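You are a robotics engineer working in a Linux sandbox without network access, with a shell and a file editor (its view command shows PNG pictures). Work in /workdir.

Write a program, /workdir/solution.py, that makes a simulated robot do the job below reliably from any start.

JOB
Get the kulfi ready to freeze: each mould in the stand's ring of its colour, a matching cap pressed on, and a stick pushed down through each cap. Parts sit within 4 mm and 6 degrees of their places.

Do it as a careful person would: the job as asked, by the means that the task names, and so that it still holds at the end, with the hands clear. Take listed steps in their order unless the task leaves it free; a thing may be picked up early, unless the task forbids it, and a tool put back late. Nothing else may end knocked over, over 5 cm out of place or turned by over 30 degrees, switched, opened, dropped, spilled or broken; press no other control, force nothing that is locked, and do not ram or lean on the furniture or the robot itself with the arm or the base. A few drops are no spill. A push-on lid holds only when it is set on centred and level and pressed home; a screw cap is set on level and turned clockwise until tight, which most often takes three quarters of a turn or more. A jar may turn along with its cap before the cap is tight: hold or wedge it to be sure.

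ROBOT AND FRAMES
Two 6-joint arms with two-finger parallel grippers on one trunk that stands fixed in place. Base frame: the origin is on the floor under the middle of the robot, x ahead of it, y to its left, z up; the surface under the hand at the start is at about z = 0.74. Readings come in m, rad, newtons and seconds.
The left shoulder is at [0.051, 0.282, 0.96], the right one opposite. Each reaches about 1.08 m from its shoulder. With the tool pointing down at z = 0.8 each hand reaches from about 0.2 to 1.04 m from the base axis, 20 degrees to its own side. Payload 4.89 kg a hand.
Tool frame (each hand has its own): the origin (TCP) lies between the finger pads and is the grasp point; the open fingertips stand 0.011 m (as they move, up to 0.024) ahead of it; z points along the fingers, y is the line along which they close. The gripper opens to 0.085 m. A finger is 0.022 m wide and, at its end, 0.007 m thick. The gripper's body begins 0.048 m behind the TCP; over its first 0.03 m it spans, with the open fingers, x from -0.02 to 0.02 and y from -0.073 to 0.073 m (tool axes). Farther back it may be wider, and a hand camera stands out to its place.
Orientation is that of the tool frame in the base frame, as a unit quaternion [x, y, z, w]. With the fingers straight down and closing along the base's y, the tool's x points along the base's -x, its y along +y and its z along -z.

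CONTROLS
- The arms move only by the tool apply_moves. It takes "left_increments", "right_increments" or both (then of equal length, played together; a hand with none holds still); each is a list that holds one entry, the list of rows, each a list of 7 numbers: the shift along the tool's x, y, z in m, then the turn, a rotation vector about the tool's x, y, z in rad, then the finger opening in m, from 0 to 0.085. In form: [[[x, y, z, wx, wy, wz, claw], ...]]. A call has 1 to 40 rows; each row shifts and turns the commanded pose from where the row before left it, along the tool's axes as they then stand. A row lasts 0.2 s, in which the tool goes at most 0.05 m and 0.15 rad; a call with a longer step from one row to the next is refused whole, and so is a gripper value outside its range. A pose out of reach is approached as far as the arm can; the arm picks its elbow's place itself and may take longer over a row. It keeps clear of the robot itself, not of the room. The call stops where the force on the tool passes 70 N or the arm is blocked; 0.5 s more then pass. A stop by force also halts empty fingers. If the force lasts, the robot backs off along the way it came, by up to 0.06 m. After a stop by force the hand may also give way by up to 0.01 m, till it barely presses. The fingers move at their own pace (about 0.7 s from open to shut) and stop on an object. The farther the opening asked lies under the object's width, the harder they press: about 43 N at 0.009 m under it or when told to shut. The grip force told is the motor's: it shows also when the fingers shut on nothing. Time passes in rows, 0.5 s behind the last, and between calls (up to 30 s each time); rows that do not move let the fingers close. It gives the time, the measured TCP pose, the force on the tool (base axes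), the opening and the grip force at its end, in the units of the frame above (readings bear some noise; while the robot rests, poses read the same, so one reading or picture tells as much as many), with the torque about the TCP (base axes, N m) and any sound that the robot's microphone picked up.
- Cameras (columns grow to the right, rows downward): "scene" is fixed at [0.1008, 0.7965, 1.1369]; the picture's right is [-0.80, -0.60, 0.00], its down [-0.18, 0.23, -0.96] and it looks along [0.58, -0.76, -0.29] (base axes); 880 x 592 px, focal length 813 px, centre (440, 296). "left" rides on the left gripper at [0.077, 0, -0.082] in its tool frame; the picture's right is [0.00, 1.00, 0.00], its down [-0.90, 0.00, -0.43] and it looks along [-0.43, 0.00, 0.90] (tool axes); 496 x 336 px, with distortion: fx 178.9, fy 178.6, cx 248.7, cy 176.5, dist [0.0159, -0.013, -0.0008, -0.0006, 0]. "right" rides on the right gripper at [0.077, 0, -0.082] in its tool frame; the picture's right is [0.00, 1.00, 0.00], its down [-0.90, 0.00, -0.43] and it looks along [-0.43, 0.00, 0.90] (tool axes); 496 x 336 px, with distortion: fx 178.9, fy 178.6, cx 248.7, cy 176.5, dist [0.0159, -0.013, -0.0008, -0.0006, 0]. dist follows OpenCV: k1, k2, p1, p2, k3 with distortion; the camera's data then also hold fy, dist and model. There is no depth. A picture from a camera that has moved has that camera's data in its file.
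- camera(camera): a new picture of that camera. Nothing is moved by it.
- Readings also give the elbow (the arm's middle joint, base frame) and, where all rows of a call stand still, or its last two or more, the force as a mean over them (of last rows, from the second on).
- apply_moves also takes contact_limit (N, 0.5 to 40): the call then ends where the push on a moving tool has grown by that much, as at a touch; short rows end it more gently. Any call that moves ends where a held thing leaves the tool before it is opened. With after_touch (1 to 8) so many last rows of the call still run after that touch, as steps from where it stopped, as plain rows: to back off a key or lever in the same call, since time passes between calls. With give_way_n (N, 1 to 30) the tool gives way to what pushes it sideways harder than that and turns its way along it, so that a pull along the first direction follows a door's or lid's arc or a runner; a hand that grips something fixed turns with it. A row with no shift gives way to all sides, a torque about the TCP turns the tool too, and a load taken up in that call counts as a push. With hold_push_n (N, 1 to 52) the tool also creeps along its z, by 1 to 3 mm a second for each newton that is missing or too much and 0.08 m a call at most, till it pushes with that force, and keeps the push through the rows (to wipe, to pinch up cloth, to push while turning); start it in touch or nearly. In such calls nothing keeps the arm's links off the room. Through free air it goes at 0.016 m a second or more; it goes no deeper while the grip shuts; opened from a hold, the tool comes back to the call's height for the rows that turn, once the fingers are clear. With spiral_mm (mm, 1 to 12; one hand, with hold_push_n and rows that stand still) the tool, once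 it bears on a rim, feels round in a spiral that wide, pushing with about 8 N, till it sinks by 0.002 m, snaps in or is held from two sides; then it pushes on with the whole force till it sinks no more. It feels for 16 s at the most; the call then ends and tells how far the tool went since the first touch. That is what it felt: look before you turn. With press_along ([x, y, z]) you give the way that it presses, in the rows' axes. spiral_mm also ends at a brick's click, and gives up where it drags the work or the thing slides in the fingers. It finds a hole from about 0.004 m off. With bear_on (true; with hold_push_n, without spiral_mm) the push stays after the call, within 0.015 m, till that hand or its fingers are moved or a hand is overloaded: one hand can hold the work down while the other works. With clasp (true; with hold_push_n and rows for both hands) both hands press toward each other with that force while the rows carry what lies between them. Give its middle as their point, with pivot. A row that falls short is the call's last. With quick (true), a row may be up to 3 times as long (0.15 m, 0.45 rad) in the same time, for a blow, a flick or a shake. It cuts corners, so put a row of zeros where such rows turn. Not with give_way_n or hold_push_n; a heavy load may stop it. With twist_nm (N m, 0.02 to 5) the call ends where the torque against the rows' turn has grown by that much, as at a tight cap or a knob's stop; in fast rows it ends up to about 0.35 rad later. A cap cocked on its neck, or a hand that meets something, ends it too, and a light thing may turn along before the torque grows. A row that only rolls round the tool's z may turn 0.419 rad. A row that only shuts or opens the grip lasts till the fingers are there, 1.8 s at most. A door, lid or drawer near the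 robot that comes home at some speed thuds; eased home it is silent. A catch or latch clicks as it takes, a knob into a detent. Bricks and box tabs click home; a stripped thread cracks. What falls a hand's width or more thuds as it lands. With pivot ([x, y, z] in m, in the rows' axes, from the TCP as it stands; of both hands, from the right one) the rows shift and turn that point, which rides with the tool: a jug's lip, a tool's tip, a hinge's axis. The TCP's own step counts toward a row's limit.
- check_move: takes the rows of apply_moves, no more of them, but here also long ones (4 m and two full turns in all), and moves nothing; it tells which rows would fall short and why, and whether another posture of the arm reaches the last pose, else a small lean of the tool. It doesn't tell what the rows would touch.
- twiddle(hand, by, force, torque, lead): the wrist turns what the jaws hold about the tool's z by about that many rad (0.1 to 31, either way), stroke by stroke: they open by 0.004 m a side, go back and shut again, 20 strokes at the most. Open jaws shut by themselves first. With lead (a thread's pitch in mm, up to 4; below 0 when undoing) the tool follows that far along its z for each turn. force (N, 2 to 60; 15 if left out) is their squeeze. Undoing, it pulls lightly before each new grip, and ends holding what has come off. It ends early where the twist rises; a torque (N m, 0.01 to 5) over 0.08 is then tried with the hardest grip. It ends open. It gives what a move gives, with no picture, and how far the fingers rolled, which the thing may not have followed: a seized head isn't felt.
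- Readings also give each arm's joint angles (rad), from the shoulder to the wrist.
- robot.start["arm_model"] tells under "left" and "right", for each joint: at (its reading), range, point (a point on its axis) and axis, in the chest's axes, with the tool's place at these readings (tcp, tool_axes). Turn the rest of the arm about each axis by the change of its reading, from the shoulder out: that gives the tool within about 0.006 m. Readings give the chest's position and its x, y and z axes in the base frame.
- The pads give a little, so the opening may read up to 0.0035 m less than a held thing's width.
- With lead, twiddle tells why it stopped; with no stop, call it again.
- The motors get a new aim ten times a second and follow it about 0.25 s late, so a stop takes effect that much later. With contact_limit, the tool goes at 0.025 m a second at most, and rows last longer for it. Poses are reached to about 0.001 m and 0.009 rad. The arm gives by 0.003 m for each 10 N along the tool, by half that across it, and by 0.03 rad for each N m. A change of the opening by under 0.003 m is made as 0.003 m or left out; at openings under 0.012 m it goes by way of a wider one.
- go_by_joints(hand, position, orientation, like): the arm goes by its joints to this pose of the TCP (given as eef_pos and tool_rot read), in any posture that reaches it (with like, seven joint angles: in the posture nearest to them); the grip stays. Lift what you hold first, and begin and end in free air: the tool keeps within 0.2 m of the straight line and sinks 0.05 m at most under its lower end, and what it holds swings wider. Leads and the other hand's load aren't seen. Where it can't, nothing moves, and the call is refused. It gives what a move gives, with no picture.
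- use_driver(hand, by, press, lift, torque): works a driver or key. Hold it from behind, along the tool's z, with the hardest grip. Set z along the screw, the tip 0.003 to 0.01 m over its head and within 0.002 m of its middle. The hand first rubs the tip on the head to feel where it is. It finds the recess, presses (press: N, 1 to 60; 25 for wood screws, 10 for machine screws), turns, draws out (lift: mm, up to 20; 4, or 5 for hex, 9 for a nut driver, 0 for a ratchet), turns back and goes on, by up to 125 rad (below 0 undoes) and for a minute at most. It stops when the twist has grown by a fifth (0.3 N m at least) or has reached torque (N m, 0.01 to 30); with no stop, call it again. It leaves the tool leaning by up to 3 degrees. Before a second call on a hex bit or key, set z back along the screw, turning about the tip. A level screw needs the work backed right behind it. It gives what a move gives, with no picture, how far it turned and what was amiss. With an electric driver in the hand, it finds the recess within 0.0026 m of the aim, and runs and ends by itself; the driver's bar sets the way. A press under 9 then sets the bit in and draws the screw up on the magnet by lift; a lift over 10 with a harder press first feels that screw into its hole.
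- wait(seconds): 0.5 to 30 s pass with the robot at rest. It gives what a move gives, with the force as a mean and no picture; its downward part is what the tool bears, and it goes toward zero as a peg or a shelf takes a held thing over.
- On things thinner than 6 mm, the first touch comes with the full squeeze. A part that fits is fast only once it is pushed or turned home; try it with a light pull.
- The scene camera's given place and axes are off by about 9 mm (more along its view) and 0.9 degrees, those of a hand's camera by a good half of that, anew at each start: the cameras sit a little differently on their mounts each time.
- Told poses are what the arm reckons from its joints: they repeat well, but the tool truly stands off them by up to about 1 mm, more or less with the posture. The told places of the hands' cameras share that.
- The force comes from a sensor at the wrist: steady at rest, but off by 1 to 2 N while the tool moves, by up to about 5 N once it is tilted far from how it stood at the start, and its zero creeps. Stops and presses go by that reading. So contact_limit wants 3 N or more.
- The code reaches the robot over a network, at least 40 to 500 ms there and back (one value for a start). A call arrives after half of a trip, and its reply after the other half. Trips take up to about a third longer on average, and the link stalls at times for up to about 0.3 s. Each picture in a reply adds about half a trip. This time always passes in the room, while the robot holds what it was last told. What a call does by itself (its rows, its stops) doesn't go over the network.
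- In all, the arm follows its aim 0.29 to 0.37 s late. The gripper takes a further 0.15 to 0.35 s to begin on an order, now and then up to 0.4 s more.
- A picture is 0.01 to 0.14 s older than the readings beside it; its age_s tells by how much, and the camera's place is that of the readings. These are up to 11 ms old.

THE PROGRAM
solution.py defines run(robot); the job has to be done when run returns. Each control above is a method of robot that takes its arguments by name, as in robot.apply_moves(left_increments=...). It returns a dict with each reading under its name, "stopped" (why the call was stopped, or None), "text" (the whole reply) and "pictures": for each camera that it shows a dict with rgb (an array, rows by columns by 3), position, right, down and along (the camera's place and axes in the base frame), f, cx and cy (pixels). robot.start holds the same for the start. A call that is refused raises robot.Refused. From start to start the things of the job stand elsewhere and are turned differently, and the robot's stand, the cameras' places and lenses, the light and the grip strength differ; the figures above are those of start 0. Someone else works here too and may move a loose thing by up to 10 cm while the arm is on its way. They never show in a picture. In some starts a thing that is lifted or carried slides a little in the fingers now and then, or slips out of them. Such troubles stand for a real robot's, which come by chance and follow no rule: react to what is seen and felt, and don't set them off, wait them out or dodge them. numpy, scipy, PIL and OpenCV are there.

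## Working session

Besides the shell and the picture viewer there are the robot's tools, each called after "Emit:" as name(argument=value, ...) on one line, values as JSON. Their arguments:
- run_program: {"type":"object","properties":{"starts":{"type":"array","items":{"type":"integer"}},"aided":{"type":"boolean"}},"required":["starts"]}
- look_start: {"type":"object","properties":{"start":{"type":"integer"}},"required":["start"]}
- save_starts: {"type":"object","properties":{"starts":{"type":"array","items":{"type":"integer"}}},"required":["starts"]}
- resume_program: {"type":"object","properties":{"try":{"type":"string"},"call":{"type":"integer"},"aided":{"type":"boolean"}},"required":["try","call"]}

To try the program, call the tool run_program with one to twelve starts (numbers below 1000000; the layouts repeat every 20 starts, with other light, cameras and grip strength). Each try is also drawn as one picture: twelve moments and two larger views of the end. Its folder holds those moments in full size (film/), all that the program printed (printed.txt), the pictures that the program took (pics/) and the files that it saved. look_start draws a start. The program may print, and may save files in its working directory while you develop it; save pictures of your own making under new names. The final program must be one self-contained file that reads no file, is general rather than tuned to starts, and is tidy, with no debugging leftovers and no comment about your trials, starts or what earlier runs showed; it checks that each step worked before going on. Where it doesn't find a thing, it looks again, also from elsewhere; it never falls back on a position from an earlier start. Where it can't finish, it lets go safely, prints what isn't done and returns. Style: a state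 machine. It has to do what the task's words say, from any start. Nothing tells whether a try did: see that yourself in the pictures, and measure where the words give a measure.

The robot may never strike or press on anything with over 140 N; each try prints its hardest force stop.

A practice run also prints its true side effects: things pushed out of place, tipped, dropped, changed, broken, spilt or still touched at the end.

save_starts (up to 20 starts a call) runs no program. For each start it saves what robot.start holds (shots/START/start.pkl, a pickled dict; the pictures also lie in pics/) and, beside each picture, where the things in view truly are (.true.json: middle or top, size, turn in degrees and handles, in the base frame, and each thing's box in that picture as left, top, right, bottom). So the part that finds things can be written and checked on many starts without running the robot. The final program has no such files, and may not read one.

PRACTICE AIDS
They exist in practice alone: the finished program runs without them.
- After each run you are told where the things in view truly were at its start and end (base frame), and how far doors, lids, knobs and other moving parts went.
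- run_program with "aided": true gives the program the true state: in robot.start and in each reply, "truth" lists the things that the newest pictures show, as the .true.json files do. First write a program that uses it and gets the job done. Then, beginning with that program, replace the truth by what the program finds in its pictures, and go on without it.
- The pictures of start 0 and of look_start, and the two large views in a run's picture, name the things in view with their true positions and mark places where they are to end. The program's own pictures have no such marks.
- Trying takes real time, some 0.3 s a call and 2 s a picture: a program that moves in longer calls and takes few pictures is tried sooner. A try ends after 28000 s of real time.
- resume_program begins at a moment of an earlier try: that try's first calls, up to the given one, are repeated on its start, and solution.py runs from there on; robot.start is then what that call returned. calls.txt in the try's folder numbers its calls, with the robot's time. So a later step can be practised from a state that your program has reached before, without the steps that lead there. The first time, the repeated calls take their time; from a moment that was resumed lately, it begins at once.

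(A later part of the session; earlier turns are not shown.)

```bash
cd /workdir; ls; ls runs; cat lib0.py; cat vis0.py
```

```text
dump.py
g1.py
g2.py
lib0.py
mont.py
pics
runs
shots
solution.py
start0
vis0.py
002_start5
003_start0
004_start10
005_start10
006_start10
007_start10
008_start0
008_start10
008_start20
008_start3
008_start4
008_start6
008_start7
008_start9
import numpy as np, time, pickle
from scipy.spatial.transform import Rotation as Rot
np.set_printoptions(precision=4,suppress=True,linewidth=200)
DOWN = Rot.from_quat([0,1,0,0])
def ori(yaw=0., pitch=0.):
    return Rot.from_euler('z',yaw)*Rot.from_euler('y',pitch)*DOWN
class R:
    def __init__(s, robot):
        s.r=robot; s.last=dict(robot.start); s.log=[]
        s.claw={h:min(0.085,s.last[h+'_grip_width']) for h in('left','right')}
        s.cmd={h:s.pose(h) for h in('left','right')}
    def pose(s,h): return np.array(s.last[h+'_eef_pos']), Rot.from_quat(s.last[h+'_tool_rot'])
    def rows(s,h,p,R,claw,step,astep=0.14,n=None):
        p0,R0=s.cmd[h]; p=np.array(p,float)
        rv=(R0.inv()*R).as_rotvec()
        n=n or max(1,int(np.ceil(max(np.linalg.norm(p-p0)/step,np.linalg.norm(rv)/astep))))
        out=[]
        for i in range(n):
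            Ri=R0*Rot.from_rotvec(rv*i/n)
            out.append([*map(float,Ri.inv().apply((p-p0)/n)),*map(float,rv/n),claw])
        return out
    def call(s,name,**k):
        t=time.time(); r=getattr(s.r,name)(**k); s.last.update(r); 
        s.dt=time.time()-t
        return r
    def go(s,h,p,R=None,claw=None,step=0.04,hold=0,**k):
        if R is None: R=s.cmd[h][1]
        if claw is not None: s.claw[h]=claw
        rows=s.rows(h,p,R,s.claw[h],step)+[[0,0,0,0,0,0,s.claw[h]]]*hold
        r=s.call('apply_moves',**{h+'_increments':[rows]},**k)
        pm,Rm=s.pose(h); p=np.array(p,float)
        s.say(h,r,'go',np.round(p,4),'e',np.round((pm-p)*1000,1),np.round((Rm*R.inv()).as_rotvec()*1000))
        if r['stopped']:
            d=p-s.cmd[h][0]; 
            if np.linalg.norm(d)>1e-6: p=s.cmd[h][0]+d*((pm-s.cmd[h][0])@d)/(d@d)
        s.cmd[h]=(p,R)
        return r
    def say(s,h,r,*a):
        print(*a,'| t',r.get('clock'),'p',r[h+'_eef_pos'],'F',r[h+'_contact_force'],'T',r[h+'_wrist_torque'],'w',r[h+'_grip_width'],r[h+'_finger_force'],(r['stopped'] or '')[:400],r.get('heard',''),{k:v for k,v in r.items() if k not in s.r.start and 'mean' not in k and 'allow' not in k and k!='heard'} or '')
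    def snap(s,cam,tag=''):
        r=s.call('camera',camera=cam)
        s.log.append(dict(tag=tag,cam=cam,pic=dict(r['pictures'][cam]),state={k:v for k,v in s.last.items() if k not in('pictures',)}))
        return r
    def save(s,n='log.pkl'): pickle.dump(s.log,open(n,'wb'))
def tr(b,name): return [t for t in b.last['truth'] if name in t['name']]
def show(b,name,near=None):
    for t in tr(b,name):
        if near is None or np.linalg.norm(np.array(t['centre'][:2])-near[:2])<0.025: print('   T',t['name'],t['centre'],t['yaw'],t['tilt'],t['foot_top_z'])
import numpy as np, cv2
from scipy.spatial.transform import Rotation as Rot
from scipy.optimize import least_squares
from scipy.ndimage import map_coordinates
class View:
    def __init__(s,pic,fix=np.zeros(6)):
        s.pic=pic; s.rgb=np.asarray(pic['rgb'],np.float32)
        s.p0=np.array(pic['position'],float)
        s.R0=Rot.from_matrix(np.array([pic['right'],pic['down'],pic['along']],float).T).as_matrix()
        s.f=np.array([pic['f'],pic.get('fy',pic['f'])]); s.c=np.array([pic['cx'],pic['cy']]); s.dist=np.array(pic.get('dist',np.zeros(5)),float)
        s.set(fix)
    def set(s,fix):
        s.p=s.p0+s.R0@fix[:3]; s.R=s.R0@Rot.from_rotvec(fix[3:6]).as_matrix(); return s
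    def project(s,P):
        q=(np.asarray(P)-s.p)@s.R
        z=np.maximum(q[...,2],1e-3); x=q[...,0]/z; y=q[...,1]/z
        k1,k2,p1,p2,k3=s.dist; r=np.minimum(x*x+y*y,3.5); g=1+r*(k1+r*(k2+r*k3))
        return np.stack([x*g+2*p1*x*y+p2*(r+2*x*x),y*g+p1*(r+2*y*y)+2*p2*x*y],-1)*s.f+s.c
    def ray(s,px):
        px=np.asarray(px,float); K=np.array([[s.f[0],0,s.c[0]],[0,s.f[1],s.c[1]],[0,0,1]])
        u=cv2.undistortPoints(px.reshape(-1,1,2),K,s.dist).reshape(px.shape)
        return np.concatenate([u,np.ones(u.shape[:-1]+(1,))],-1)@s.R.T
    def onplane(s,px,z):
        d=s.ray(px); return s.p+d*((z-s.p[2])/d[...,2:3])
    def sample(s,px):
        return np.stack([map_coordinates(s.rgb[...,k],[px[...,1],px[...,0]],order=1,mode='nearest') for k in range(3)],-1)
    def topdown(s,z,x0,x1,y0,y1,res):
        X,Y=np.meshgrid(np.arange(x0,x1,res),np.arange(y0,y1,res),indexing='ij')
        px=s.project(np.stack([X,Y,np.full_like(X,z)],-1)).astype(np.float32)
        return cv2.remap(s.rgb,px[...,0],px[...,1],cv2.INTER_CUBIC).clip(0,255)
def circle(c,r,n=48):
    a=np.arange(n)*2*np.pi/n
    return np.asarray(c)+r*np.stack([np.cos(a),np.sin(a),0*a],-1)
def edges(v,px,nrm,reach):
    t=np.arange(-reach,reach+.01,0.25)
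    P=px[:,None]+t[None,:,None]*nrm[:,None]
    g=np.linalg.norm(v.sample(P+0.7*nrm[:,None])-v.sample(P-0.7*nrm[:,None]),axis=-1)
    from scipy.ndimage import gaussian_filter1d
    g=gaussian_filter1d(g,2,axis=1,mode='nearest')
    k=g.argmax(1); ok=(k>0)&(k<len(t)-1); k=k.clip(1,len(t)-2); i=np.arange(len(k))
    a,b,c=g[i,k-1],g[i,k],g[i,k+1]
    d=t[k]+0.25*0.5*(a-c)/np.minimum(a-2*b+c,-1e-6)
    return px+d[:,None]*nrm,ok&(b>10),b
def normals(px):
    t=np.roll(px,-1,-2)-np.roll(px,1,-2); n=np.stack([t[...,1],-t[...,0]],-1)
    return n/np.linalg.norm(n,axis=-1,keepdims=True)
```

```bash
cd /workdir; cat g2.py; cat solution.py | sed -n '/^def run/,$p' | head -220
```

```text
import pickle,sys
from vis0 import *
np.set_printoptions(precision=4,suppress=True,linewidth=200)
L=pickle.load(open(sys.argv[1],'rb'))
def model(g,pose):
    x,y,z,yaw=pose; Rr,ro,rp,ri=g
    C=[circle([x+Rr*np.cos(yaw+k*np.pi/3),y+Rr*np.sin(yaw+k*np.pi/3),z],ro) for k in range(6)]
    return np.array(C+[circle([x,y,z],rp)])
for h in('left','right'):
    E=[e for e in L if e['cam']==h and e['tag']=='cal']; V=[View(e['pic']) for e in E]
    st=[t for t in E[-1]['state']['truth'] if 'stand' in t['name']][0]
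    pose=[*st['centre'][:2],0.82,np.radians(st['yaw']+120)]
    # rough from blobs
    def cen(fix,v):
        v.set(fix); a=pose[3]+np.arange(6)*np.pi/3
        return v.project(np.stack([pose[0]+.062*np.cos(a),pose[1]+.062*np.sin(a),0*a+.82],-1))
    obs=[]
    for v in V:
        hsv=cv2.cvtColor(v.rgb.astype(np.uint8),cv2.COLOR_RGB2HSV)
        g=((hsv[...,0]>45)&(hsv[...,0]<90)&(hsv[...,1]>70))|((hsv[...,0]>145)&(hsv[...,0]<175)&(hsv[...,1]>70))
        best=None
        px=v.project(model([.062,.024,.09,0],pose)[[0,1,3,4]].reshape(-1,3)); gs=cv2.GaussianBlur(g.astype(np.float32),(0,0),1.5)
        for dx in range(-30,31,1):
            for dy in range(-30,31,1):
                q=np.round(px+[dx,dy]).astype(int); s=gs[q[:,1].clip(0,335),q[:,0].clip(0,495)].mean()
                if best is None or s>best[0]: best=(s,dx,dy)
        obs.append(cen(np.zeros(6),v)+best[1:])
    f=least_squares(lambda f:np.concatenate([(cen(f,v)-o).ravel() for v,o in zip(V,obs)]),np.zeros(6),x_scale=.001).x
    print('rough',f)
    p=np.r_[f,pose,0.062,0.027,0.09]
    def mod(p):
        M=model([p[10],p[11],p[12],0],p[6:10]); return np.array([v.set(p[:6]).project(M) for v in V])
    for reach in (4,3,2,2,2):
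        px=mod(p); n=normals(px).reshape(len(V),-1,2); px=px.reshape(len(V),-1,2)
        o=[edges(v,a,b,reach) for v,a,b in zip(V,px,n)]; e=np.array([x[0] for x in o]); ok=np.array([x[1] for x in o])
        r=least_squares(lambda q:((mod(q).reshape(len(V),-1,2)-e)*n).sum(-1)[ok],p,loss='cauchy',f_scale=0.3,x_scale=0.001); p=r.x
    print(h,p,ok.mean(),np.median(abs(r.fun)),'true',pose)
    for i,v in enumerate(V):
        r=least_squares(lambda q:((v.set(p[:6]).project(model([p[10],p[11],p[12],0],q)).reshape(-1,2)-e[i])*n[i]).sum(-1)[ok[i]],p[6:10],loss='cauchy',f_scale=0.3,x_scale=0.001)
        print('   ',(r.x-p[6:10])*1000,np.median(abs(r.fun)))
def run(robot):
    b=R(robot); b.say=lambda h,r,*a: print('   ',*a[:2],r['clock'],(r['stopped'] or '')[:110],r.get('heard','')) if (r['stopped'] and 'as was asked' not in r['stopped']) or r.get('heard') else None
    prev={}
    def look(h,tag):
        b.snap(h,tag)
        for i,t in enumerate(b.last['truth']): pass
    def inhand(h,name,tag):
        look(h,tag); p,Rm=b.pose(h)
        ts=tr(b,name)
        if not ts: print(tag,name,'not in view',b.last[h+'_grip_width']); return
        t=min(ts,key=lambda t:np.linalg.norm(np.array(t['centre'])-p+[0,0,.05]))
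        print(b.last['clock'],tag,name,np.round(Rm.inv().apply(np.array(t['centre'])-p)*1000),t['tilt'],b.last[h+'_grip_width'],b.last[h+'_finger_force'],t['centre'])
    def near(name,xy):
        return min(tr(b,name),key=lambda t:np.linalg.norm(np.array(t['centre'][:2])-xy[:2]))
    def ring(k):
        st=tr(b,'stand')[0]; a=np.radians(st['yaw']+120+60*k); return np.array(st['centre'][:2])+0.062*np.array([np.cos(a),np.sin(a)]),a
    T0=list(robot.start['truth'])
    cols=['pink','green','orange']; h='left'
    b.go('right',[0.45,-0.5,1.0],ori(0))
    ms=[t for t in T0 if 'mould' in t['name']]
    for k in range(6):
        t=[t for t in ms if cols[k%3] in t['name']][0]; ms.remove(t); m=np.array(t['centre'])
        b.go(h,[m[0],m[1],0.90],ori(0),claw=0.058,hold=2); look(h,'pre'); m=np.array(near(t['name'],m)['centre'])
        b.go(h,[m[0],m[1],0.88])
        b.go(h,[m[0],m[1],0.848],step=0.01,contact_limit=6)
        b.go(h,b.cmd[h][0],claw=0.038,hold=1); inhand(h,t['name'],'held')
        b.go(h,[m[0],m[1],0.96],step=0.02); inhand(h,t['name'],'lift')
        r,a=ring(k); yaw=(a+np.pi)%np.pi-np.pi/2
        b.go(h,[*r,0.96],ori(yaw),step=0.025); inhand(h,t['name'],'over'); r,a=ring(k)
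        b.go(h,[*r,0.93]); inhand(h,t['name'],'over2'); r,a=ring(k)
        b.go(h,[*r,0.92])
        b.go(h,[*r,0.83],step=0.005,contact_limit=5)
        b.go(h,b.cmd[h][0],claw=0.058,hold=1)
        b.go(h,[*r,0.90]); look(h,'placed'); show(b,'mould',r); show(b,'stand')
    b.go(h,[0.45,0.5,1.0],ori(0)); h='right'
    for k in (3,4,5):
        name=cols[k%3]+' kulfi cap'; m=np.array([t for t in T0 if t['name']==name][0]['centre'])
        b.go(h,[m[0],m[1],0.92],ori(0),claw=0.028); look(h,'pre'); t=near(name,m); m=np.array(t['centre'])
        if t['tilt']>2: print('skip tilted',t); continue
        b.go(h,[m[0],m[1],0.80])
        b.go(h,[m[0],m[1],0.775],step=0.004,contact_limit=4)
        b.go(h,b.cmd[h][0]+[0,0,0.0005],claw=0.004,hold=2); inhand(h,name,'held')
        b.go(h,[m[0],m[1],0.90],step=0.02); inhand(h,name,'lift')
        r,a=ring(k)
        b.go(h,[*r,0.90],step=0.025); inhand(h,name,'over'); r=np.array(near('mould',r)['centre'][:2])
        b.go(h,[*r,0.885],hold=1); inhand(h,name,'over2')
        b.go(h,[*r,0.85],step=0.003,contact_limit=4); print('touch',b.pose(h)[0])
        b.go(h,b.cmd[h][0],hold=8,hold_push_n=35); print('press',b.pose(h)[0],b.last[h+'_contact_force']); b.cmd[h]=(b.pose(h)[0],b.cmd[h][1])
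        b.go(h,b.cmd[h][0],claw=0.028,hold=1); print('open',b.pose(h)[0])
        b.go(h,[*r,0.92]); print('up',b.pose(h)[0]); b.cmd[h]=(b.pose(h)[0],b.cmd[h][1]); look(h,'placed'); show(b,'cap',r)
    for k,t in enumerate([t for t in T0 if 'stick' in t['name']]):
        m=np.array(t['centre']); name='stick'
        b.go(h,[m[0],m[1],0.95],ori(0),claw=0.02); look(h,'pre'); m=np.array(near(name,m)['centre'])
        b.go(h,[m[0],m[1],0.91])
        b.go(h,[m[0],m[1],0.877],step=0.01,contact_limit=4)
        b.go(h,b.cmd[h][0],claw=0.0,hold=1); inhand(h,name,'held')
        b.go(h,[m[0],m[1],1.04],step=0.02); inhand(h,name,'lift')
        r,a=ring(k)
        b.go(h,[*r,1.04],step=0.025); inhand(h,name,'over'); r=np.array(near('mould',r)['centre'][:2])
        b.go(h,[*r,0.995],hold=1); inhand(h,name,'over2')
        b.go(h,[*r,0.88],step=0.005,contact_limit=4); print('touch',b.pose(h)[0])
        if b.pose(h)[0][2]>0.95:
            q=b.go(h,b.cmd[h][0],hold=3,hold_push_n=8,spiral_mm=4); print('spiral',b.pose(h)[0],[l for l in q['text'].split('\n') if not l.startswith(('left','right','chest'))]); b.cmd[h]=(b.pose(h)[0],b.cmd[h][1])
            b.go(h,[*b.cmd[h][0][:2],0.88],step=0.005,contact_limit=4); print('touch',b.pose(h)[0])
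        b.go(h,b.cmd[h][0],claw=0.02,hold=1)
        b.go(h,[*r,0.96]); b.cmd[h]=(b.pose(h)[0],b.cmd[h][1]); look(h,'placed'); show(b,'stick',r)
    b.save()
```

```bash
cd /workdir; echo 3; head -60 runs/008_start3/printed.txt | cut -c1-170; echo 9; head -62 runs/008_start9/printed.txt | cut -c1-170
```

```text
3
11.1 held pink kulfi mould [ 0. -0. 53.] 0 0.0437 20.4 [0.542, 0.359, 0.795]
13.4 lift pink kulfi mould [ 0.  1. 53.] 0 0.0437 20.1 [0.542, 0.36, 0.907]
16.1 over pink kulfi mould [ 0. -0. 53.] 0 0.0437 20.9 [0.598, 0.183, 0.907]
17.5 over2 pink kulfi mould [-0. -1. 53.] 0 0.0437 20.3 [0.598, 0.182, 0.877]
   T pink kulfi mould [0.599, 0.182, 0.795] -152.0 0 [0.746, 0.844]
   T round kulfi stand [0.544, 0.154, 0.79] -92.0 0 [0.74, 0.84]
34.9 held green kulfi mould [ 0. -1. 53.] 0 0.0437 20.6 [0.542, 0.509, 0.795]
37.2 lift green kulfi mould [ 0. -1. 52.] 0 0.0437 20.4 [0.542, 0.509, 0.908]
40.8 over green kulfi mould [-0. -0. 53.] 0 0.0437 20.5 [0.546, 0.215, 0.907]
42.1 over2 green kulfi mould [-0. -0. 52.] 0 0.0437 20.3 [0.546, 0.215, 0.878]
   T green kulfi mould [0.546, 0.216, 0.795] -92.0 0 [0.746, 0.844]
   T round kulfi stand [0.544, 0.154, 0.79] -92.0 0 [0.74, 0.84]
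59.7 held orange kulfi mould [ 1.  1. 53.] 0 0.0437 20.0 [0.627, 0.435, 0.795]
62.0 lift orange kulfi mould [-0.  1. 53.] 0 0.0437 20.2 [0.627, 0.435, 0.907]
65.6 over orange kulfi mould [ 0.  1. 53.] 0 0.0437 20.3 [0.49, 0.187, 0.907]
67.0 over2 orange kulfi mould [ 0.  1. 53.] 0 0.0437 20.2 [0.49, 0.187, 0.877]
   T orange kulfi mould [0.491, 0.187, 0.795] -32.0 0 [0.746, 0.844]
   T round kulfi stand [0.544, 0.154, 0.79] -92.0 0 [0.74, 0.84]
84.8 held pink kulfi mould [ 1.  1. 53.] 0 0.0437 20.3 [0.627, 0.51, 0.795]
87.2 lift pink kulfi mould [ 0. -0. 54.] 0 0.0437 20.5 [0.627, 0.509, 0.907]
92.7 over pink kulfi mould [ 0.  0. 54.] 0 0.0437 20.0 [0.489, 0.126, 0.908]
94.0 over2 pink kulfi mould [ 0. -0. 53.] 0 0.0437 20.0 [0.489, 0.125, 0.878]
   T pink kulfi mould [0.489, 0.125, 0.795] -152.0 0 [0.746, 0.844]
   T round kulfi stand [0.544, 0.154, 0.79] -92.0 0 [0.74, 0.84]
112.5 held green kulfi mould [ 1.  0. 53.] 0 0.0437 20.7 [0.542, 0.435, 0.795]
    go [0.542 0.435 0.96 ] 114.3 stopped in row 5 (left hand): the held thing left the tool; the commanded pose is now the measured one 
114.3 lift green kulfi mould [  1.  -0. 137.] 0 0.0385 0.1 [0.542, 0.435, 0.795]
118.3 over green kulfi mould [ -1. 124. 164.] 0 0.0385 0.1 [0.546, 0.216, 0.795]
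119.6 over2 green kulfi mould [ -1. 124. 134.] 0 0.0385 0.1 [0.546, 0.216, 0.795]
   T round kulfi stand [0.544, 0.154, 0.79] -92.0 0 [0.74, 0.84]
137.0 held orange kulfi mould [ 0. -1. 55.] 0 0.0437 20.5 [0.627, 0.359, 0.795]
139.3 lift orange kulfi mould [ 1. -0. 55.] 1 0.0437 20.5 [0.626, 0.359, 0.907]
142.4 over orange kulfi mould [ 0.  0. 54.] 1 0.0437 20.4 [0.595, 0.119, 0.906]
143.8 over2 orange kulfi mould [ 0.  0. 56.] 0 0.0437 20.3 [0.595, 0.12, 0.875]
   T orange kulfi mould [0.596, 0.12, 0.795] -32.0 0 [0.746, 0.844]
   T round kulfi stand [0.544, 0.154, 0.79] -92.0 0 [0.74, 0.84]
164.5 held pink kulfi cap [-0.  0. 27.] 0 0.0143 33.6 [0.514, -0.087, 0.758]
166.8 lift pink kulfi cap [-0.  1. 27.] 0 0.0143 33.5 [0.514, -0.086, 0.873]
169.8 over pink kulfi cap [-0.  0. 28.] 0 0.0143 33.7 [0.49, 0.124, 0.872]
171.3 over2 pink kulfi cap [-0.  0. 27.] 0 0.0143 33.6 [0.49, 0.124, 0.858]
touch [0.4896 0.1239 0.8724]
    go [0.489  0.125  0.8724] 176.3  snap
press [0.4899 0.1237 0.8711] [-6.1, -6.3, 34.0]
open [0.49   0.1238 0.8712]
up [0.4886 0.1252 0.9041]
   T pink kulfi cap [0.49, 0.124, 0.844] -149.0 0 [0.834, 0.854]
skip tilted {'name': 'green kulfi cap', 'centre': [0.491, -0.204, 0.755], 'size': [0.049, 0.049, 0.02], 'yaw': 113.0, 'tilt': 13, 'foot_top_z': [0.738, 0.772]}
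191.4 held orange kulfi cap [-0.  1. 27.] 0 0.0148 35.2 [0.607, -0.012, 0.758]
193.7 lift orange kulfi cap [-0.  1. 27.] 0 0.0148 35.0 [0.607, -0.012, 0.873]
196.1 over orange kulfi cap [-0.  0. 27.] 0 0.0148 35.1 [0.598, 0.121, 0.872]
197.7 over2 orange kulfi cap [ 0.  1. 27.] 0 0.0148 35.1 [0.596, 0.12, 0.857]
touch [0.5959 0.1199 0.8725]
    go [0.596  0.12   0.8725] 202.6  snap
press [0.5963 0.1201 0.8711] [-6.7, -5.6, 33.6]
open [0.5971 0.1208 0.8712]
up [0.5959 0.119  0.903 ]
   T orange kulfi cap [0.598, 0.121, 0.844] 91.0 0 [0.834, 0.854]
213.8 held stick [-1.  0. 65.] 0 0.006 33.2 [0.69, 0.001, 0.811]
216.8 lift stick [-1.  1. 65.] 0 0.006 32.9 [0.69, 0.001, 0.974]
219.7 over stick [-1.  1. 65.] 0 0.006 33.3 [0.6, 0.184, 0.974]
9
10.8 held pink kulfi mould [ 0.  1. 52.] 0 0.0437 18.2 [0.542, 0.411, 0.795]
13.0 lift pink kulfi mould [-0.  1. 53.] 0 0.0437 17.9 [0.542, 0.411, 0.907]
15.7 over pink kulfi mould [-0.  1. 52.] 0 0.0437 18.1 [0.643, 0.256, 0.908]
16.9 over2 pink kulfi mould [ 0.  1. 53.] 0 0.0437 18.4 [0.643, 0.256, 0.877]
   T pink kulfi mould [0.643, 0.256, 0.795] -156.0 0 [0.746, 0.844]
   T round kulfi stand [0.585, 0.23, 0.79] -96.0 0 [0.74, 0.84]
33.1 held green kulfi mould [ 2.  1. 53.] 0 0.0437 18.4 [0.542, 0.561, 0.795]
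35.3 lift green kulfi mould [ 1.  1. 52.] 0 0.0437 18.4 [0.542, 0.561, 0.908]
38.5 over green kulfi mould [ 1.  1. 53.] 0 0.0437 18.9 [0.591, 0.293, 0.907]
39.7 over2 green kulfi mould [ 1.  1. 53.] 0 0.0437 18.5 [0.591, 0.293, 0.878]
   T green kulfi mould [0.592, 0.293, 0.795] -96.0 0 [0.746, 0.844]
   T round kulfi stand [0.585, 0.23, 0.79] -96.0 0 [0.74, 0.84]
55.8 held orange kulfi mould [ 1.  1. 53.] 0 0.0437 18.4 [0.627, 0.486, 0.795]
58.0 lift orange kulfi mould [ 1.  1. 53.] 0 0.0437 18.5 [0.627, 0.486, 0.907]
60.9 over orange kulfi mould [-0. -0. 53.] 0 0.0437 17.9 [0.535, 0.267, 0.907]
62.1 over2 orange kulfi mould [-0. -0. 53.] 0 0.0437 18.3 [0.536, 0.267, 0.877]
   T orange kulfi mould [0.536, 0.267, 0.795] -36.0 0 [0.746, 0.844]
   T round kulfi stand [0.585, 0.23, 0.79] -96.0 0 [0.74, 0.84]
78.9 held pink kulfi mould [ 2.  0. 53.] 0 0.0437 19.1 [0.627, 0.561, 0.795]
81.1 lift pink kulfi mould [ 2.  1. 53.] 0 0.0437 18.9 [0.627, 0.561, 0.907]
85.1 over pink kulfi mould [ 2.  1. 53.] 0 0.0437 18.5 [0.529, 0.207, 0.907]
86.3 over2 pink kulfi mould [ 2.  0. 53.] 0 0.0437 19.0 [0.528, 0.207, 0.877]
   T pink kulfi mould [0.528, 0.207, 0.795] -156.0 0 [0.746, 0.844]
   T round kulfi stand [0.585, 0.231, 0.79] -96.0 0 [0.74, 0.84]
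102.7 held green kulfi mould [ 2.  1. 53.] 0 0.0437 18.2 [0.542, 0.486, 0.795]
104.9 lift green kulfi mould [ 2.  1. 53.] 0 0.0437 18.1 [0.542, 0.486, 0.907]
108.5 over green kulfi mould [ 1.  1. 53.] 0 0.0437 18.6 [0.578, 0.17, 0.907]
109.7 over2 green kulfi mould [ 1.  1. 53.] 0 0.0437 18.6 [0.578, 0.17, 0.877]
   T green kulfi mould [0.578, 0.17, 0.795] -96.0 0 [0.746, 0.844]
   T round kulfi stand [0.585, 0.231, 0.79] -96.0 0 [0.74, 0.84]
125.8 held orange kulfi mould [ 1.  1. 54.] 0 0.0437 18.4 [0.628, 0.411, 0.795]
128.0 lift orange kulfi mould [ 2.  1. 54.] 0 0.0437 19.1 [0.627, 0.411, 0.907]
130.8 over orange kulfi mould [ 1.  0. 53.] 0 0.0437 18.6 [0.635, 0.195, 0.907]
131.9 over2 orange kulfi mould [ 1.  0. 54.] 0 0.0437 19.0 [0.635, 0.195, 0.877]
   T orange kulfi mould [0.636, 0.194, 0.795] -36.0 0 [0.746, 0.844]
   T round kulfi stand [0.585, 0.231, 0.79] -96.0 0 [0.74, 0.84]
151.9 held pink kulfi cap [ 1.  0. 27.] 0 0.0147 38.2 [0.505, -0.051, 0.758]
154.1 lift pink kulfi cap [ 1.  0. 27.] 0 0.0147 38.1 [0.505, -0.051, 0.874]
157.3 over pink kulfi cap [ 2.  1. 27.] 0 0.0147 38.2 [0.528, 0.206, 0.874]
158.7 over2 pink kulfi cap [ 1.  0. 27.] 0 0.0147 37.6 [0.528, 0.207, 0.858]
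touch [0.5293 0.2068 0.8722]
    go [0.528  0.207  0.8722] 163.7  snap
press [0.5295 0.2072 0.8705] [-5.5, -6.2, 35.2]
open [0.5298 0.2074 0.8706]
up [0.5274 0.2065 0.9021]
   T pink kulfi cap [0.528, 0.208, 0.844] 36.0 0 [0.834, 0.854]
175.7 held green kulfi cap [-1.  0. 27.] 0 0.0147 37.3 [0.498, -0.137, 0.758]
177.8 lift green kulfi cap [-0.  1. 27.] 0 0.0147 37.6 [0.498, -0.137, 0.873]
181.4 over green kulfi cap [-0.  0. 26.] 0 0.0147 37.4 [0.58, 0.17, 0.873]
182.8 over2 green kulfi cap [-0.  0. 27.] 0 0.0147 38.3 [0.579, 0.17, 0.858]
touch [0.5789 0.1699 0.872 ]
    go [0.578 0.17  0.872] 187.5  snap
press [0.5792 0.1697 0.8705] [-4.0, -6.0, 33.5]
open [0.5792 0.1698 0.8706]
up [0.5773 0.1701 0.9024]
   T green kulfi cap [0.58, 0.17, 0.844] -124.0 0 [0.834, 0.854]
198.5 held orange kulfi cap [-0.  0. 27.] 0 0.0147 38.0 [0.627, 0.055, 0.758]
200.7 lift orange kulfi cap [-0.  0. 27.] 0 0.0147 38.0 [0.627, 0.055, 0.873]
202.8 over orange kulfi cap [-0.  1. 27.] 0 0.0147 38.0 [0.636, 0.197, 0.873]
204.2 over2 orange kulfi cap [ 0.  0. 27.] 0 0.0147 37.3 [0.635, 0.196, 0.858]
touch [0.6352 0.1953 0.8721]
    go [0.636  0.195  0.8721] 209.0  snap
```

```bash
cd /workdir; sed -n '62,100p' runs/008_start9/printed.txt | cut -c1-200; for s in 4 7 10 0 6 20; do echo == $s; grep -v "^   T" runs/008_start$s/printed.txt | awk '/^[0-9.]+ (held|lift|over|over2) /{k=$2; sub(/.*\[ *-?[0-9]+\. +-?[0-9]+\. +/,"",t); print $1,$2,$3,$5,$6,$7,$8,$9,$10,$11; next}{print}' | cut -c1-90 | grep -v "over \|lift\|^open\|^up" | head -36 | paste -sd'|' | tr -s ' ' ; done
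```

```text
    go [0.636  0.195  0.8721] 209.0  snap
press [0.6357 0.1953 0.8704] [-5.3, -4.7, 34.7]
open [0.6359 0.1954 0.8705]
up [0.6359 0.195  0.9015]
   T orange kulfi cap [0.636, 0.196, 0.844] 50.0 0 [0.834, 0.854]
220.0 held stick [-1.  1. 66.] 1 0.0061 36.7 [0.683, 0.047, 0.811]
222.7 lift stick [-1.  1. 66.] 1 0.0061 36.3 [0.683, 0.047, 0.973]
225.4 over stick [-0.  0. 66.] 1 0.0061 35.7 [0.651, 0.21, 0.973]
227.0 over2 stick [-1.  0. 66.] 1 0.0061 36.2 [0.653, 0.21, 0.928]
touch [0.6516 0.2096 0.9751]
spiral [0.652  0.2095 0.9738] ['clock: 246.4', 'the right tool went since the first touch: [0.0003, -0.0002, -0.0012]']
touch [0.652  0.2092 0.9738]
    go [0.644 0.257 0.96 ] 250.1  thud
257.7 held stick [ 1.  0. 65.] 1 0.0061 36.6 [0.682, 0.012, 0.811]
260.4 lift stick [ 0.  0. 65.] 0 0.0061 36.5 [0.682, 0.012, 0.974]
263.6 over stick [ 1.  1. 65.] 0 0.0061 36.0 [0.605, 0.251, 0.974]
265.2 over2 stick [ 0.  1. 66.] 0 0.0061 35.9 [0.607, 0.252, 0.928]
touch [0.607  0.2517 0.9456]
278.9 held stick [ 0.  0. 65.] 0 0.0061 36.0 [0.683, -0.023, 0.811]
281.7 lift stick [ 1.  1. 66.] 0 0.0061 36.3 [0.681, -0.024, 0.973]
285.4 over stick [ 1.  0. 66.] 0 0.0061 35.8 [0.535, 0.268, 0.973]
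287.0 over2 stick [ 1.  1. 65.] 0 0.0061 36.2 [0.536, 0.27, 0.93]
touch [0.5373 0.2697 0.9043]
   T kulfi stick [0.54, 0.268, 0.838] -89.0 4 [0.776, 0.901]
303.1 held stick [ 0.  0. 66.] 0 0.0061 35.5 [0.683, -0.059, 0.81]
305.9 lift stick [ 0.  0. 66.] 0 0.0061 35.6 [0.682, -0.06, 0.973]
309.5 over stick [ 0.  0. 65.] 0 0.0061 35.6 [0.529, 0.207, 0.974]
311.1 over2 stick [ 0.  1. 66.] 0 0.0061 36.1 [0.529, 0.209, 0.929]
touch [0.5292 0.2081 0.9036]
   T kulfi stick [0.529, 0.209, 0.838] -89.0 0 [0.776, 0.901]
326.7 held stick [ 0.  1. 65.] 0 0.0061 35.8 [0.684, -0.095, 0.811]
329.4 lift stick [ 0.  1. 66.] 0 0.0061 36.0 [0.683, -0.096, 0.973]
332.8 over stick [ 1.  0. 65.] 0 0.0061 36.5 [0.578, 0.17, 0.974]
334.4 over2 stick [ 1.  0. 65.] 0 0.0061 36.1 [0.579, 0.171, 0.93]
touch [0.5803 0.1709 0.9039]
   T kulfi stick [0.58, 0.172, 0.838] -89.0 0 [0.776, 0.901]
350.1 held stick [ 1.  1. 65.] 0 0.0061 35.6 [0.684, -0.131, 0.811]
352.9 lift stick [ 1.  1. 65.] 0 0.0061 36.4 [0.683, -0.131, 0.973]
356.6 over stick [ 1.  0. 65.] 0 0.0061 36.0 [0.635, 0.196, 0.975]
== 4
9.2 held pink mould [-0. -0. 52.] 0 0.0435 21.1|15.1 over2 pink mould [ 0. -0. 53.] 0 0.0435|31.9 held green mould [-1. -0. 53.] 0 0.0435 20.4|38.5 over2 green mould [-1. 0. 54.] 0 0.0435 21.7|53.9 held orange mould [ 1. -0. 53.] 0 0.0435|60.4 over2 orange mould [ 1. -0. 52.] 0 0.0435|76.3 held pink mould [ 0. -0. 54.] 0 0.0435|83.8 over2 pink mould [-0. 0. 53.] 0 0.0435 21.4|100.2 held green mould [ 0. 0. 53.] 0 0.0435|107.4 over2 green mould [ 1. 0. 53.] 0 0.0435|122.9 held orange mould [ 0. 0. 53.] 0 0.0435|129.0 over2 orange mould [-0. 1. 53.] 0 0.0435 21.2|148.6 held pink cap [-1. -0. 27.] 0 0.0139 36.3|155.3 over2 pink cap [-0. -1. 27.] 0 0.0139 36.5|touch [0.529 0.1539 0.8718]| go [0.529 0.153 0.8718]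 160.2 snap|press [0.5291 0.1542 0.8703] [-6.5, -6.1, 34.5]|skip tilted {'name': 'green kulfi cap', 'centre': [0.482, -0.211, 0.755], 'size': [0.049, |174.4 held orange cap [ 0. -0. 31.] 0 0.0139|180.3 over2 orange cap [ 0. -0. 31.] 0 0.0139|touch [0.6358 0.1552 0.8763]| go [0.636 0.155 0.8763] 184.8 snap|press [0.6367 0.1555 0.8703] [-2.0, -3.9, 33.6]|195.1 held stick 0. -0. 66.] 0 0.006 34.6 [0.691,|202.4 over2 stick -1. 66.] 0 0.006 34.5 [0.636, 0.216,|touch [0.6359 0.2162 0.9045]|217.5 held stick 1. -1. 67.] 0 0.006 35.1 [0.69,|225.4 over2 stick -1. 66.] 0 0.006 35.0 [0.582, 0.248,|touch [0.5823 0.2493 0.9053]|240.6 held stick 1. 0. 65.] 0 0.006 35.2 [0.69,|248.7 over2 stick 1. -1. 66.] 0 0.006 35.0 [0.527,|touch [0.5281 0.2149 0.9042]|264.1 held stick -0. 65.] 0 0.006 34.9 [0.689, -0.113,|272.0 over2 stick 0. -1. 65.] 0 0.006 34.6 [0.53,|touch [0.5303 0.1548 0.9038]|287.3 held stick 0. -0. 66.] 0 0.006 35.4 [0.688,
== 7
10.0 held pink mould [ 0. 1. 53.] 0 0.0437|16.1 over2 pink mould [-0. 0. 53.] 0 0.0437 24.1|33.6 held green mould [ 1. 0. 53.] 0 0.0437|40.2 over2 green mould [ 1. 1. 53.] 0 0.0437|55.7 held orange mould [ 1. 0. 54.] 0 0.0437|62.1 over2 orange mould [ 0. 0. 54.] 0 0.0437|78.8 held pink mould [ 1. 0. 53.] 0 0.0437|86.2 over2 pink mould [ 1. -0. 52.] 0 0.0437|103.2 held green mould [ 1. -0. 53.] 0 0.0437|110.1 over2 green mould [ 1. -0. 53.] 0 0.0437|125.9 held orange mould [-0. -0. 53.] 0 0.0437 24.4|132.1 over2 orange mould [ 0. -0. 53.] 0 0.0437|153.0 held pink cap [ 0. 0. 26.] 0 0.0148|160.4 over2 pink cap [ 1. 0. 26.] 0 0.0148|touch [0.4926 0.2036 0.8802]|press [0.4927 0.2044 0.8788] [-3.2, -1.1, 36.0]|176.1 held green cap [-1. -0. 26.] 0 0.0144 38.0|183.1 over2 green cap [-1. 1. 26.] 0 0.0144 37.9|touch [0.5405 0.1615 0.8714]| go [0.54 0.162 0.8714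] 188.0 snap|press [0.5407 0.1614 0.87 ] [-4.4, -6.9, 33.4]|198.2 held orange cap [-0. 0. 31.] 0 0.0144 35.0|203.8 over2 orange cap [ 0. 0. 31.] 0 0.0144|touch [0.5979 0.1838 0.8761]| go [0.598 0.184 0.8761] 208.3 snap|press [0.5986 0.1843 0.8703] [-2.8, -3.9, 30.5]|218.4 held stick 0. 0. 65.] 1 0.0059 39.1 [0.676,|225.5 over2 stick 1. -0. 66.] 1 0.0059 38.7 [0.608,|touch [0.6083 0.2458 0.9041]|240.1 held stick 0. 66.] 0 0.0059 39.4 [0.677, 0.02,|248.0 over2 stick 0. 67.] 0 0.0059 39.5 [0.559, 0.285,|touch [0.5592 0.2845 0.9047]|263.2 held stick -0. 65.] 0 0.0059 38.9 [0.678, -0.016,|271.3 over2 stick 0. 0. 66.] 0 0.0059 39.1 [0.501,|touch [0.5016 0.2629 0.9041]|287.3 held stick 0. 65.] 0 0.0059 38.7 [0.678, -0.052,
== 10
9.7 held pink mould [-1. 0. 52.] 0 0.0436 28.1|15.8 over2 pink mould [-1. 0. 53.] 0 0.0436 27.8|32.2 held green mould [ 0. 1. 54.] 0 0.0436|38.8 over2 green mould [-0. 1. 54.] 0 0.0436 27.8|54.2 held orange mould [ 1. 1. 53.] 0 0.0436|60.7 over2 orange mould [ 0. 0. 53.] 0 0.0436|76.7 held pink mould [ 0. -0. 53.] 0 0.0436|84.1 over2 pink mould [-0. 1. 53.] 0 0.0436 28.0|100.8 held green mould [ 1. -0. 53.] 0 0.0436|108.0 over2 green mould [ 0. 0. 53.] 0 0.0436|123.6 held orange mould [ 0. -0. 53.] 0 0.0436|129.9 over2 orange mould [ 0. -1. 53.] 0 0.0436|149.8 held pink cap [ 0. -0. 27.] 0 0.0141|156.2 over2 pink cap [-0. -0. 27.] 0 0.0141 39.0|touch [0.4881 0.0994 0.8724]| go [0.488 0.099 0.8724] 160.9 snap|press [0.4882 0.0997 0.871 ] [-5.6, -4.3, 36.5]|172.5 held green cap [ 1. 0. 27.] 0 0.0147|179.5 over2 green cap [ 0. -0. 27.] 0 0.0147|touch [0.535 0.0571 0.8724]| go [0.534 0.058 0.8724] 184.2 snap|press [0.5353 0.0574 0.8709] [-5.3, -4.6, 34.8]|194.4 held orange cap [ 1. -1. 27.] 0 0.0141|200.4 over2 orange cap [ 1. -0. 28.] 0 0.0141|touch [0.5948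 0.0764 0.8801]| go [0.594 0.076 0.8801] 204.6 snap|press [0.595 0.0766 0.8708] [-4.4, -2.8, 35.0]|214.4 held stick 0. -0. 67.] 0 0.0059 45.9 [0.69,|221.5 over2 stick 0. 67.] 0 0.0059 45.8 [0.607, 0.136,|touch [0.6073 0.1357 0.9048]|236.1 held stick 0. -0. 68.] 0 0.0059 45.8 [0.69,|243.8 over2 stick 0. 67.] 0 0.0059 45.7 [0.561, 0.18,|touch [0.561 0.1799 0.9059]|259.3 held stick 1. -1. 66.] 0 0.0059 45.3 [0.69,|267.5 over2 stick 1. -0. 67.] 0 0.0059 45.6 [0.502,|touch [0.5029 0.1606 0.9049]
== 0
8.9 held pink mould [-0. 0. 53.] 0 0.0436 20.9|14.7 over2 pink mould [-0. -0. 54.] 0 0.0436 21.4|30.4 held green mould [ 0. 0. 53.] 0 0.0436|36.9 over2 green mould [-0. 1. 54.] 0 0.0436 21.7|51.9 held orange mould [ 0. 1. 53.] 0 0.0436|58.1 over2 orange mould [ 1. 0. 53.] 0 0.0436|74.8 held pink mould [ 1. 0. 53.] 0 0.0436|82.0 over2 pink mould [ 1. 0. 54.] 0 0.0432|98.5 held green mould [-1. -0. 54.] 0 0.0436 21.3|105.5 over2 green mould [-1. -0. 54.] 0 0.0432 20.3|121.0 held orange mould [-0. 0. 53.] 0 0.0436 20.5|127.0 over2 orange mould [-1. -0. 53.] 0 0.0436 20.4|148.3 held pink cap [-0. -0. 27.] 0 0.0148 41.1|154.7 over2 pink cap [-0. 0. 27.] 0 0.0148 41.1|touch [0.5278 0.1027 0.872 ]| go [0.528 0.103 0.872] 159.4 snap|press [0.5278 0.1029 0.8703] [-6.3, -5.9, 35.8]|171.0 held green cap [ 1. 0. 27.] 0 0.014|178.2 over2 green cap [ 1. 1. 26.] 0 0.014|touch [0.5828 0.0734 0.8717]| go [0.582 0.073 0.8717] 182.9 snap|press [0.5831 0.0736 0.8706] [-6.8, -5.7, 35.6]|skip tilted {'name': 'orange kulfi cap', 'centre': [0.589, -0.01, 0.756], 'size': [0.049, |194.3 held stick 0. 0. 67.] 0 0.006 41.0 [0.69,|201.6 over2 stick 0. -0. 66.] 0 0.006 40.7 [0.634,|touch [0.6339 0.1674 0.9051]|216.3 held stick 0. 1. 67.] 0 0.006 41.1 [0.69,|224.1 over2 stick 1. -0. 67.] 0 0.006 40.9 [0.58,|touch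 [0.5806 0.1973 0.9047]|239.2 held stick 0. 67.] 0 0.006 40.9 [0.69, -0.122,|247.2 over2 stick -0. 66.] 0 0.006 41.0 [0.526, 0.163,|touch [0.526 0.1631 0.9045]|262.4 held stick -0. 66.] 0 0.006 41.2 [0.69, -0.158,|270.1 over2 stick 0. 66.] 0 0.006 40.9 [0.529, 0.104,|touch [0.5292 0.104 0.9044]|285.4 held stick 1. 0. 66.] 0 0.006 40.5 [0.69,
== 6
11.7 held pink mould [ 0. -1. 54.] 0 0.0432|20.1 over2 pink mould [-0. -0. 53.] 0 0.0432 23.6|40.5 held green mould [-0. -0. 53.] 0 0.0432 23.4|49.6 over2 green mould [ 0. -0. 52.] 0 0.0432|70.0 held orange mould [ 0. -0. 53.] 0 0.0432|78.9 over2 orange mould [ 0. 1. 53.] 0 0.0432|98.9 held pink mould [ 0. 0. 53.] 0 0.0432|108.7 over2 pink mould [-0. -1. 53.] 0 0.0432 23.2|129.6 held green mould [-0. 0. 53.] 0 0.0432 23.5|138.9 over2 green mould [ 0. 0. 53.] 0 0.0432|158.9 held orange mould [ 0. -0. 53.] 0 0.0432|167.5 over2 orange mould [ 0. 0. 54.] 0 0.0432|191.4 held pink cap [-0. 1. 27.] 0 0.015 40.0|200.4 over2 pink cap [-0. -0. 27.] 0 0.015 39.7|touch [0.4876 0.1149 0.8717]| go [0.488 0.116 0.8717] 206.1 snap|press [0.4878 0.1156 0.8704] [-7.5, -4.7, 34.4]|221.0 held green cap [ 1. 0. 27.] 0 0.015|230.5 over2 green cap [ 1. 1. 27.] 0 0.015|touch [0.5375 0.0778 0.872 ]| go [0.537 0.078 0.872] 236.5 snap|press [0.5377 0.0779 0.8705] [-4.2, -3.5, 33.8]|skip tilted {'name': 'orange kulfi cap', 'centre': [0.608, -0.016, 0.757], 'size': [0.049,|251.3 held stick 1. 67.] 0 0.0061 37.8 [0.69, -0.049,|261.1 over2 stick 0. 0. 67.] 0 0.0061 37.7 [0.604,|touch [0.6045 0.1617 0.9057]|280.2 held stick 1. 67.] 0 0.0061 38.4 [0.69, -0.085,|290.4 over2 stick 0. 0. 68.] 0 0.0061 38.0 [0.556,|touch [0.5563 0.2007 0.9059]|309.3 held stick 1. 0. 67.] 0 0.0061 37.8 [0.69,|320.1 over2 stick 1. 1. 68.] 0 0.0061 38.1 [0.497,|touch [0.4983 0.1786 0.9053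]|339.8 held stick 1. 0. 68.] 0 0.0061 37.8 [0.69,|350.1 over2 stick 1. 1. 68.] 0 0.0061 38.2 [0.487,|touch [0.4886 0.1164 0.9062]|369.4 held stick 1. 1. 67.] 0 0.0061 37.9 [0.69,
== 20
10.4 held pink mould [-0. 0. 53.] 0 0.0437 26.0|17.0 over2 pink mould [-0. 1. 53.] 0 0.0437 25.6|34.4 held green mould [ 1. -0. 53.] 0 0.0437|41.8 over2 green mould [ 0. -0. 53.] 0 0.0437|58.3 held orange mould [ 1. 0. 53.] 0 0.0437|65.3 over2 orange mould [-0. 0. 53.] 0 0.0437 25.5|83.6 held pink mould [ 1. 1. 53.] 0 0.0437|91.6 over2 pink mould [ 0. 0. 53.] 0 0.0437|109.5 held green mould [ 0. 1. 53.] 0 0.0437|117.3 over2 green mould [-1. -0. 53.] 0 0.0437 25.8|134.8 held orange mould [-0. -0. 53.] 0 0.0437 26.1|141.7 over2 orange mould [-0. -1. 53.] 0 0.0437 25.3|163.2 held pink cap [-0. -1. 27.] 0 0.0149 44.0|170.6 over2 pink cap [-1. -0. 26.] 0 0.0149 44.2|touch [0.5254 0.1019 0.8714]| go [0.527 0.102 0.8714] 175.7 snap|press [0.5258 0.1021 0.8701] [-6.5, -5.7, 33.7]|187.9 held green cap [ 1. 0. 26.] 0 0.0139|195.9 over2 green cap [ 1. -0. 26.] 0 0.0139|touch [0.5823 0.0734 0.8716]| go [0.582 0.073 0.8716] 201.0 snap|press [0.5827 0.0739 0.8703] [-6.5, -4.8, 33.3]|skip tilted {'name': 'orange kulfi cap', 'centre': [0.589, -0.01, 0.756], 'size': [0.049, |213.8 held stick 1. -0. 67.] 0 0.006 42.1 [0.69,|222.2 over2 stick 0. -0. 67.] 0 0.006 41.8 [0.634,|touch [0.6342 0.1687 0.9053]|238.6 held stick 1. 1. 66.] 0 0.006 42.0 [0.69,|247.3 over2 stick 1. -1. 67.] 0 0.006 41.6 [0.577,|touch [0.578 0.1983 0.9049]|263.9 held stick 1. 0. 67.] 0 0.006 42.1 [0.69,|273.1 over2 stick 0. -0. 66.] 0 0.006 41.5 [0.526,|touch [0.5266 0.1639 0.9044]|289.8 held stick -0. 66.] 0 0.006 41.4 [0.69, -0.158,|298.4 over2 stick 0. 66.] 0 0.006 41.5 [0.527, 0.102,|touch [0.527 0.1018 0.9048]|314.9 held stick 0.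 -0. 66.] 0 0.006 41.9 [0.69,
```

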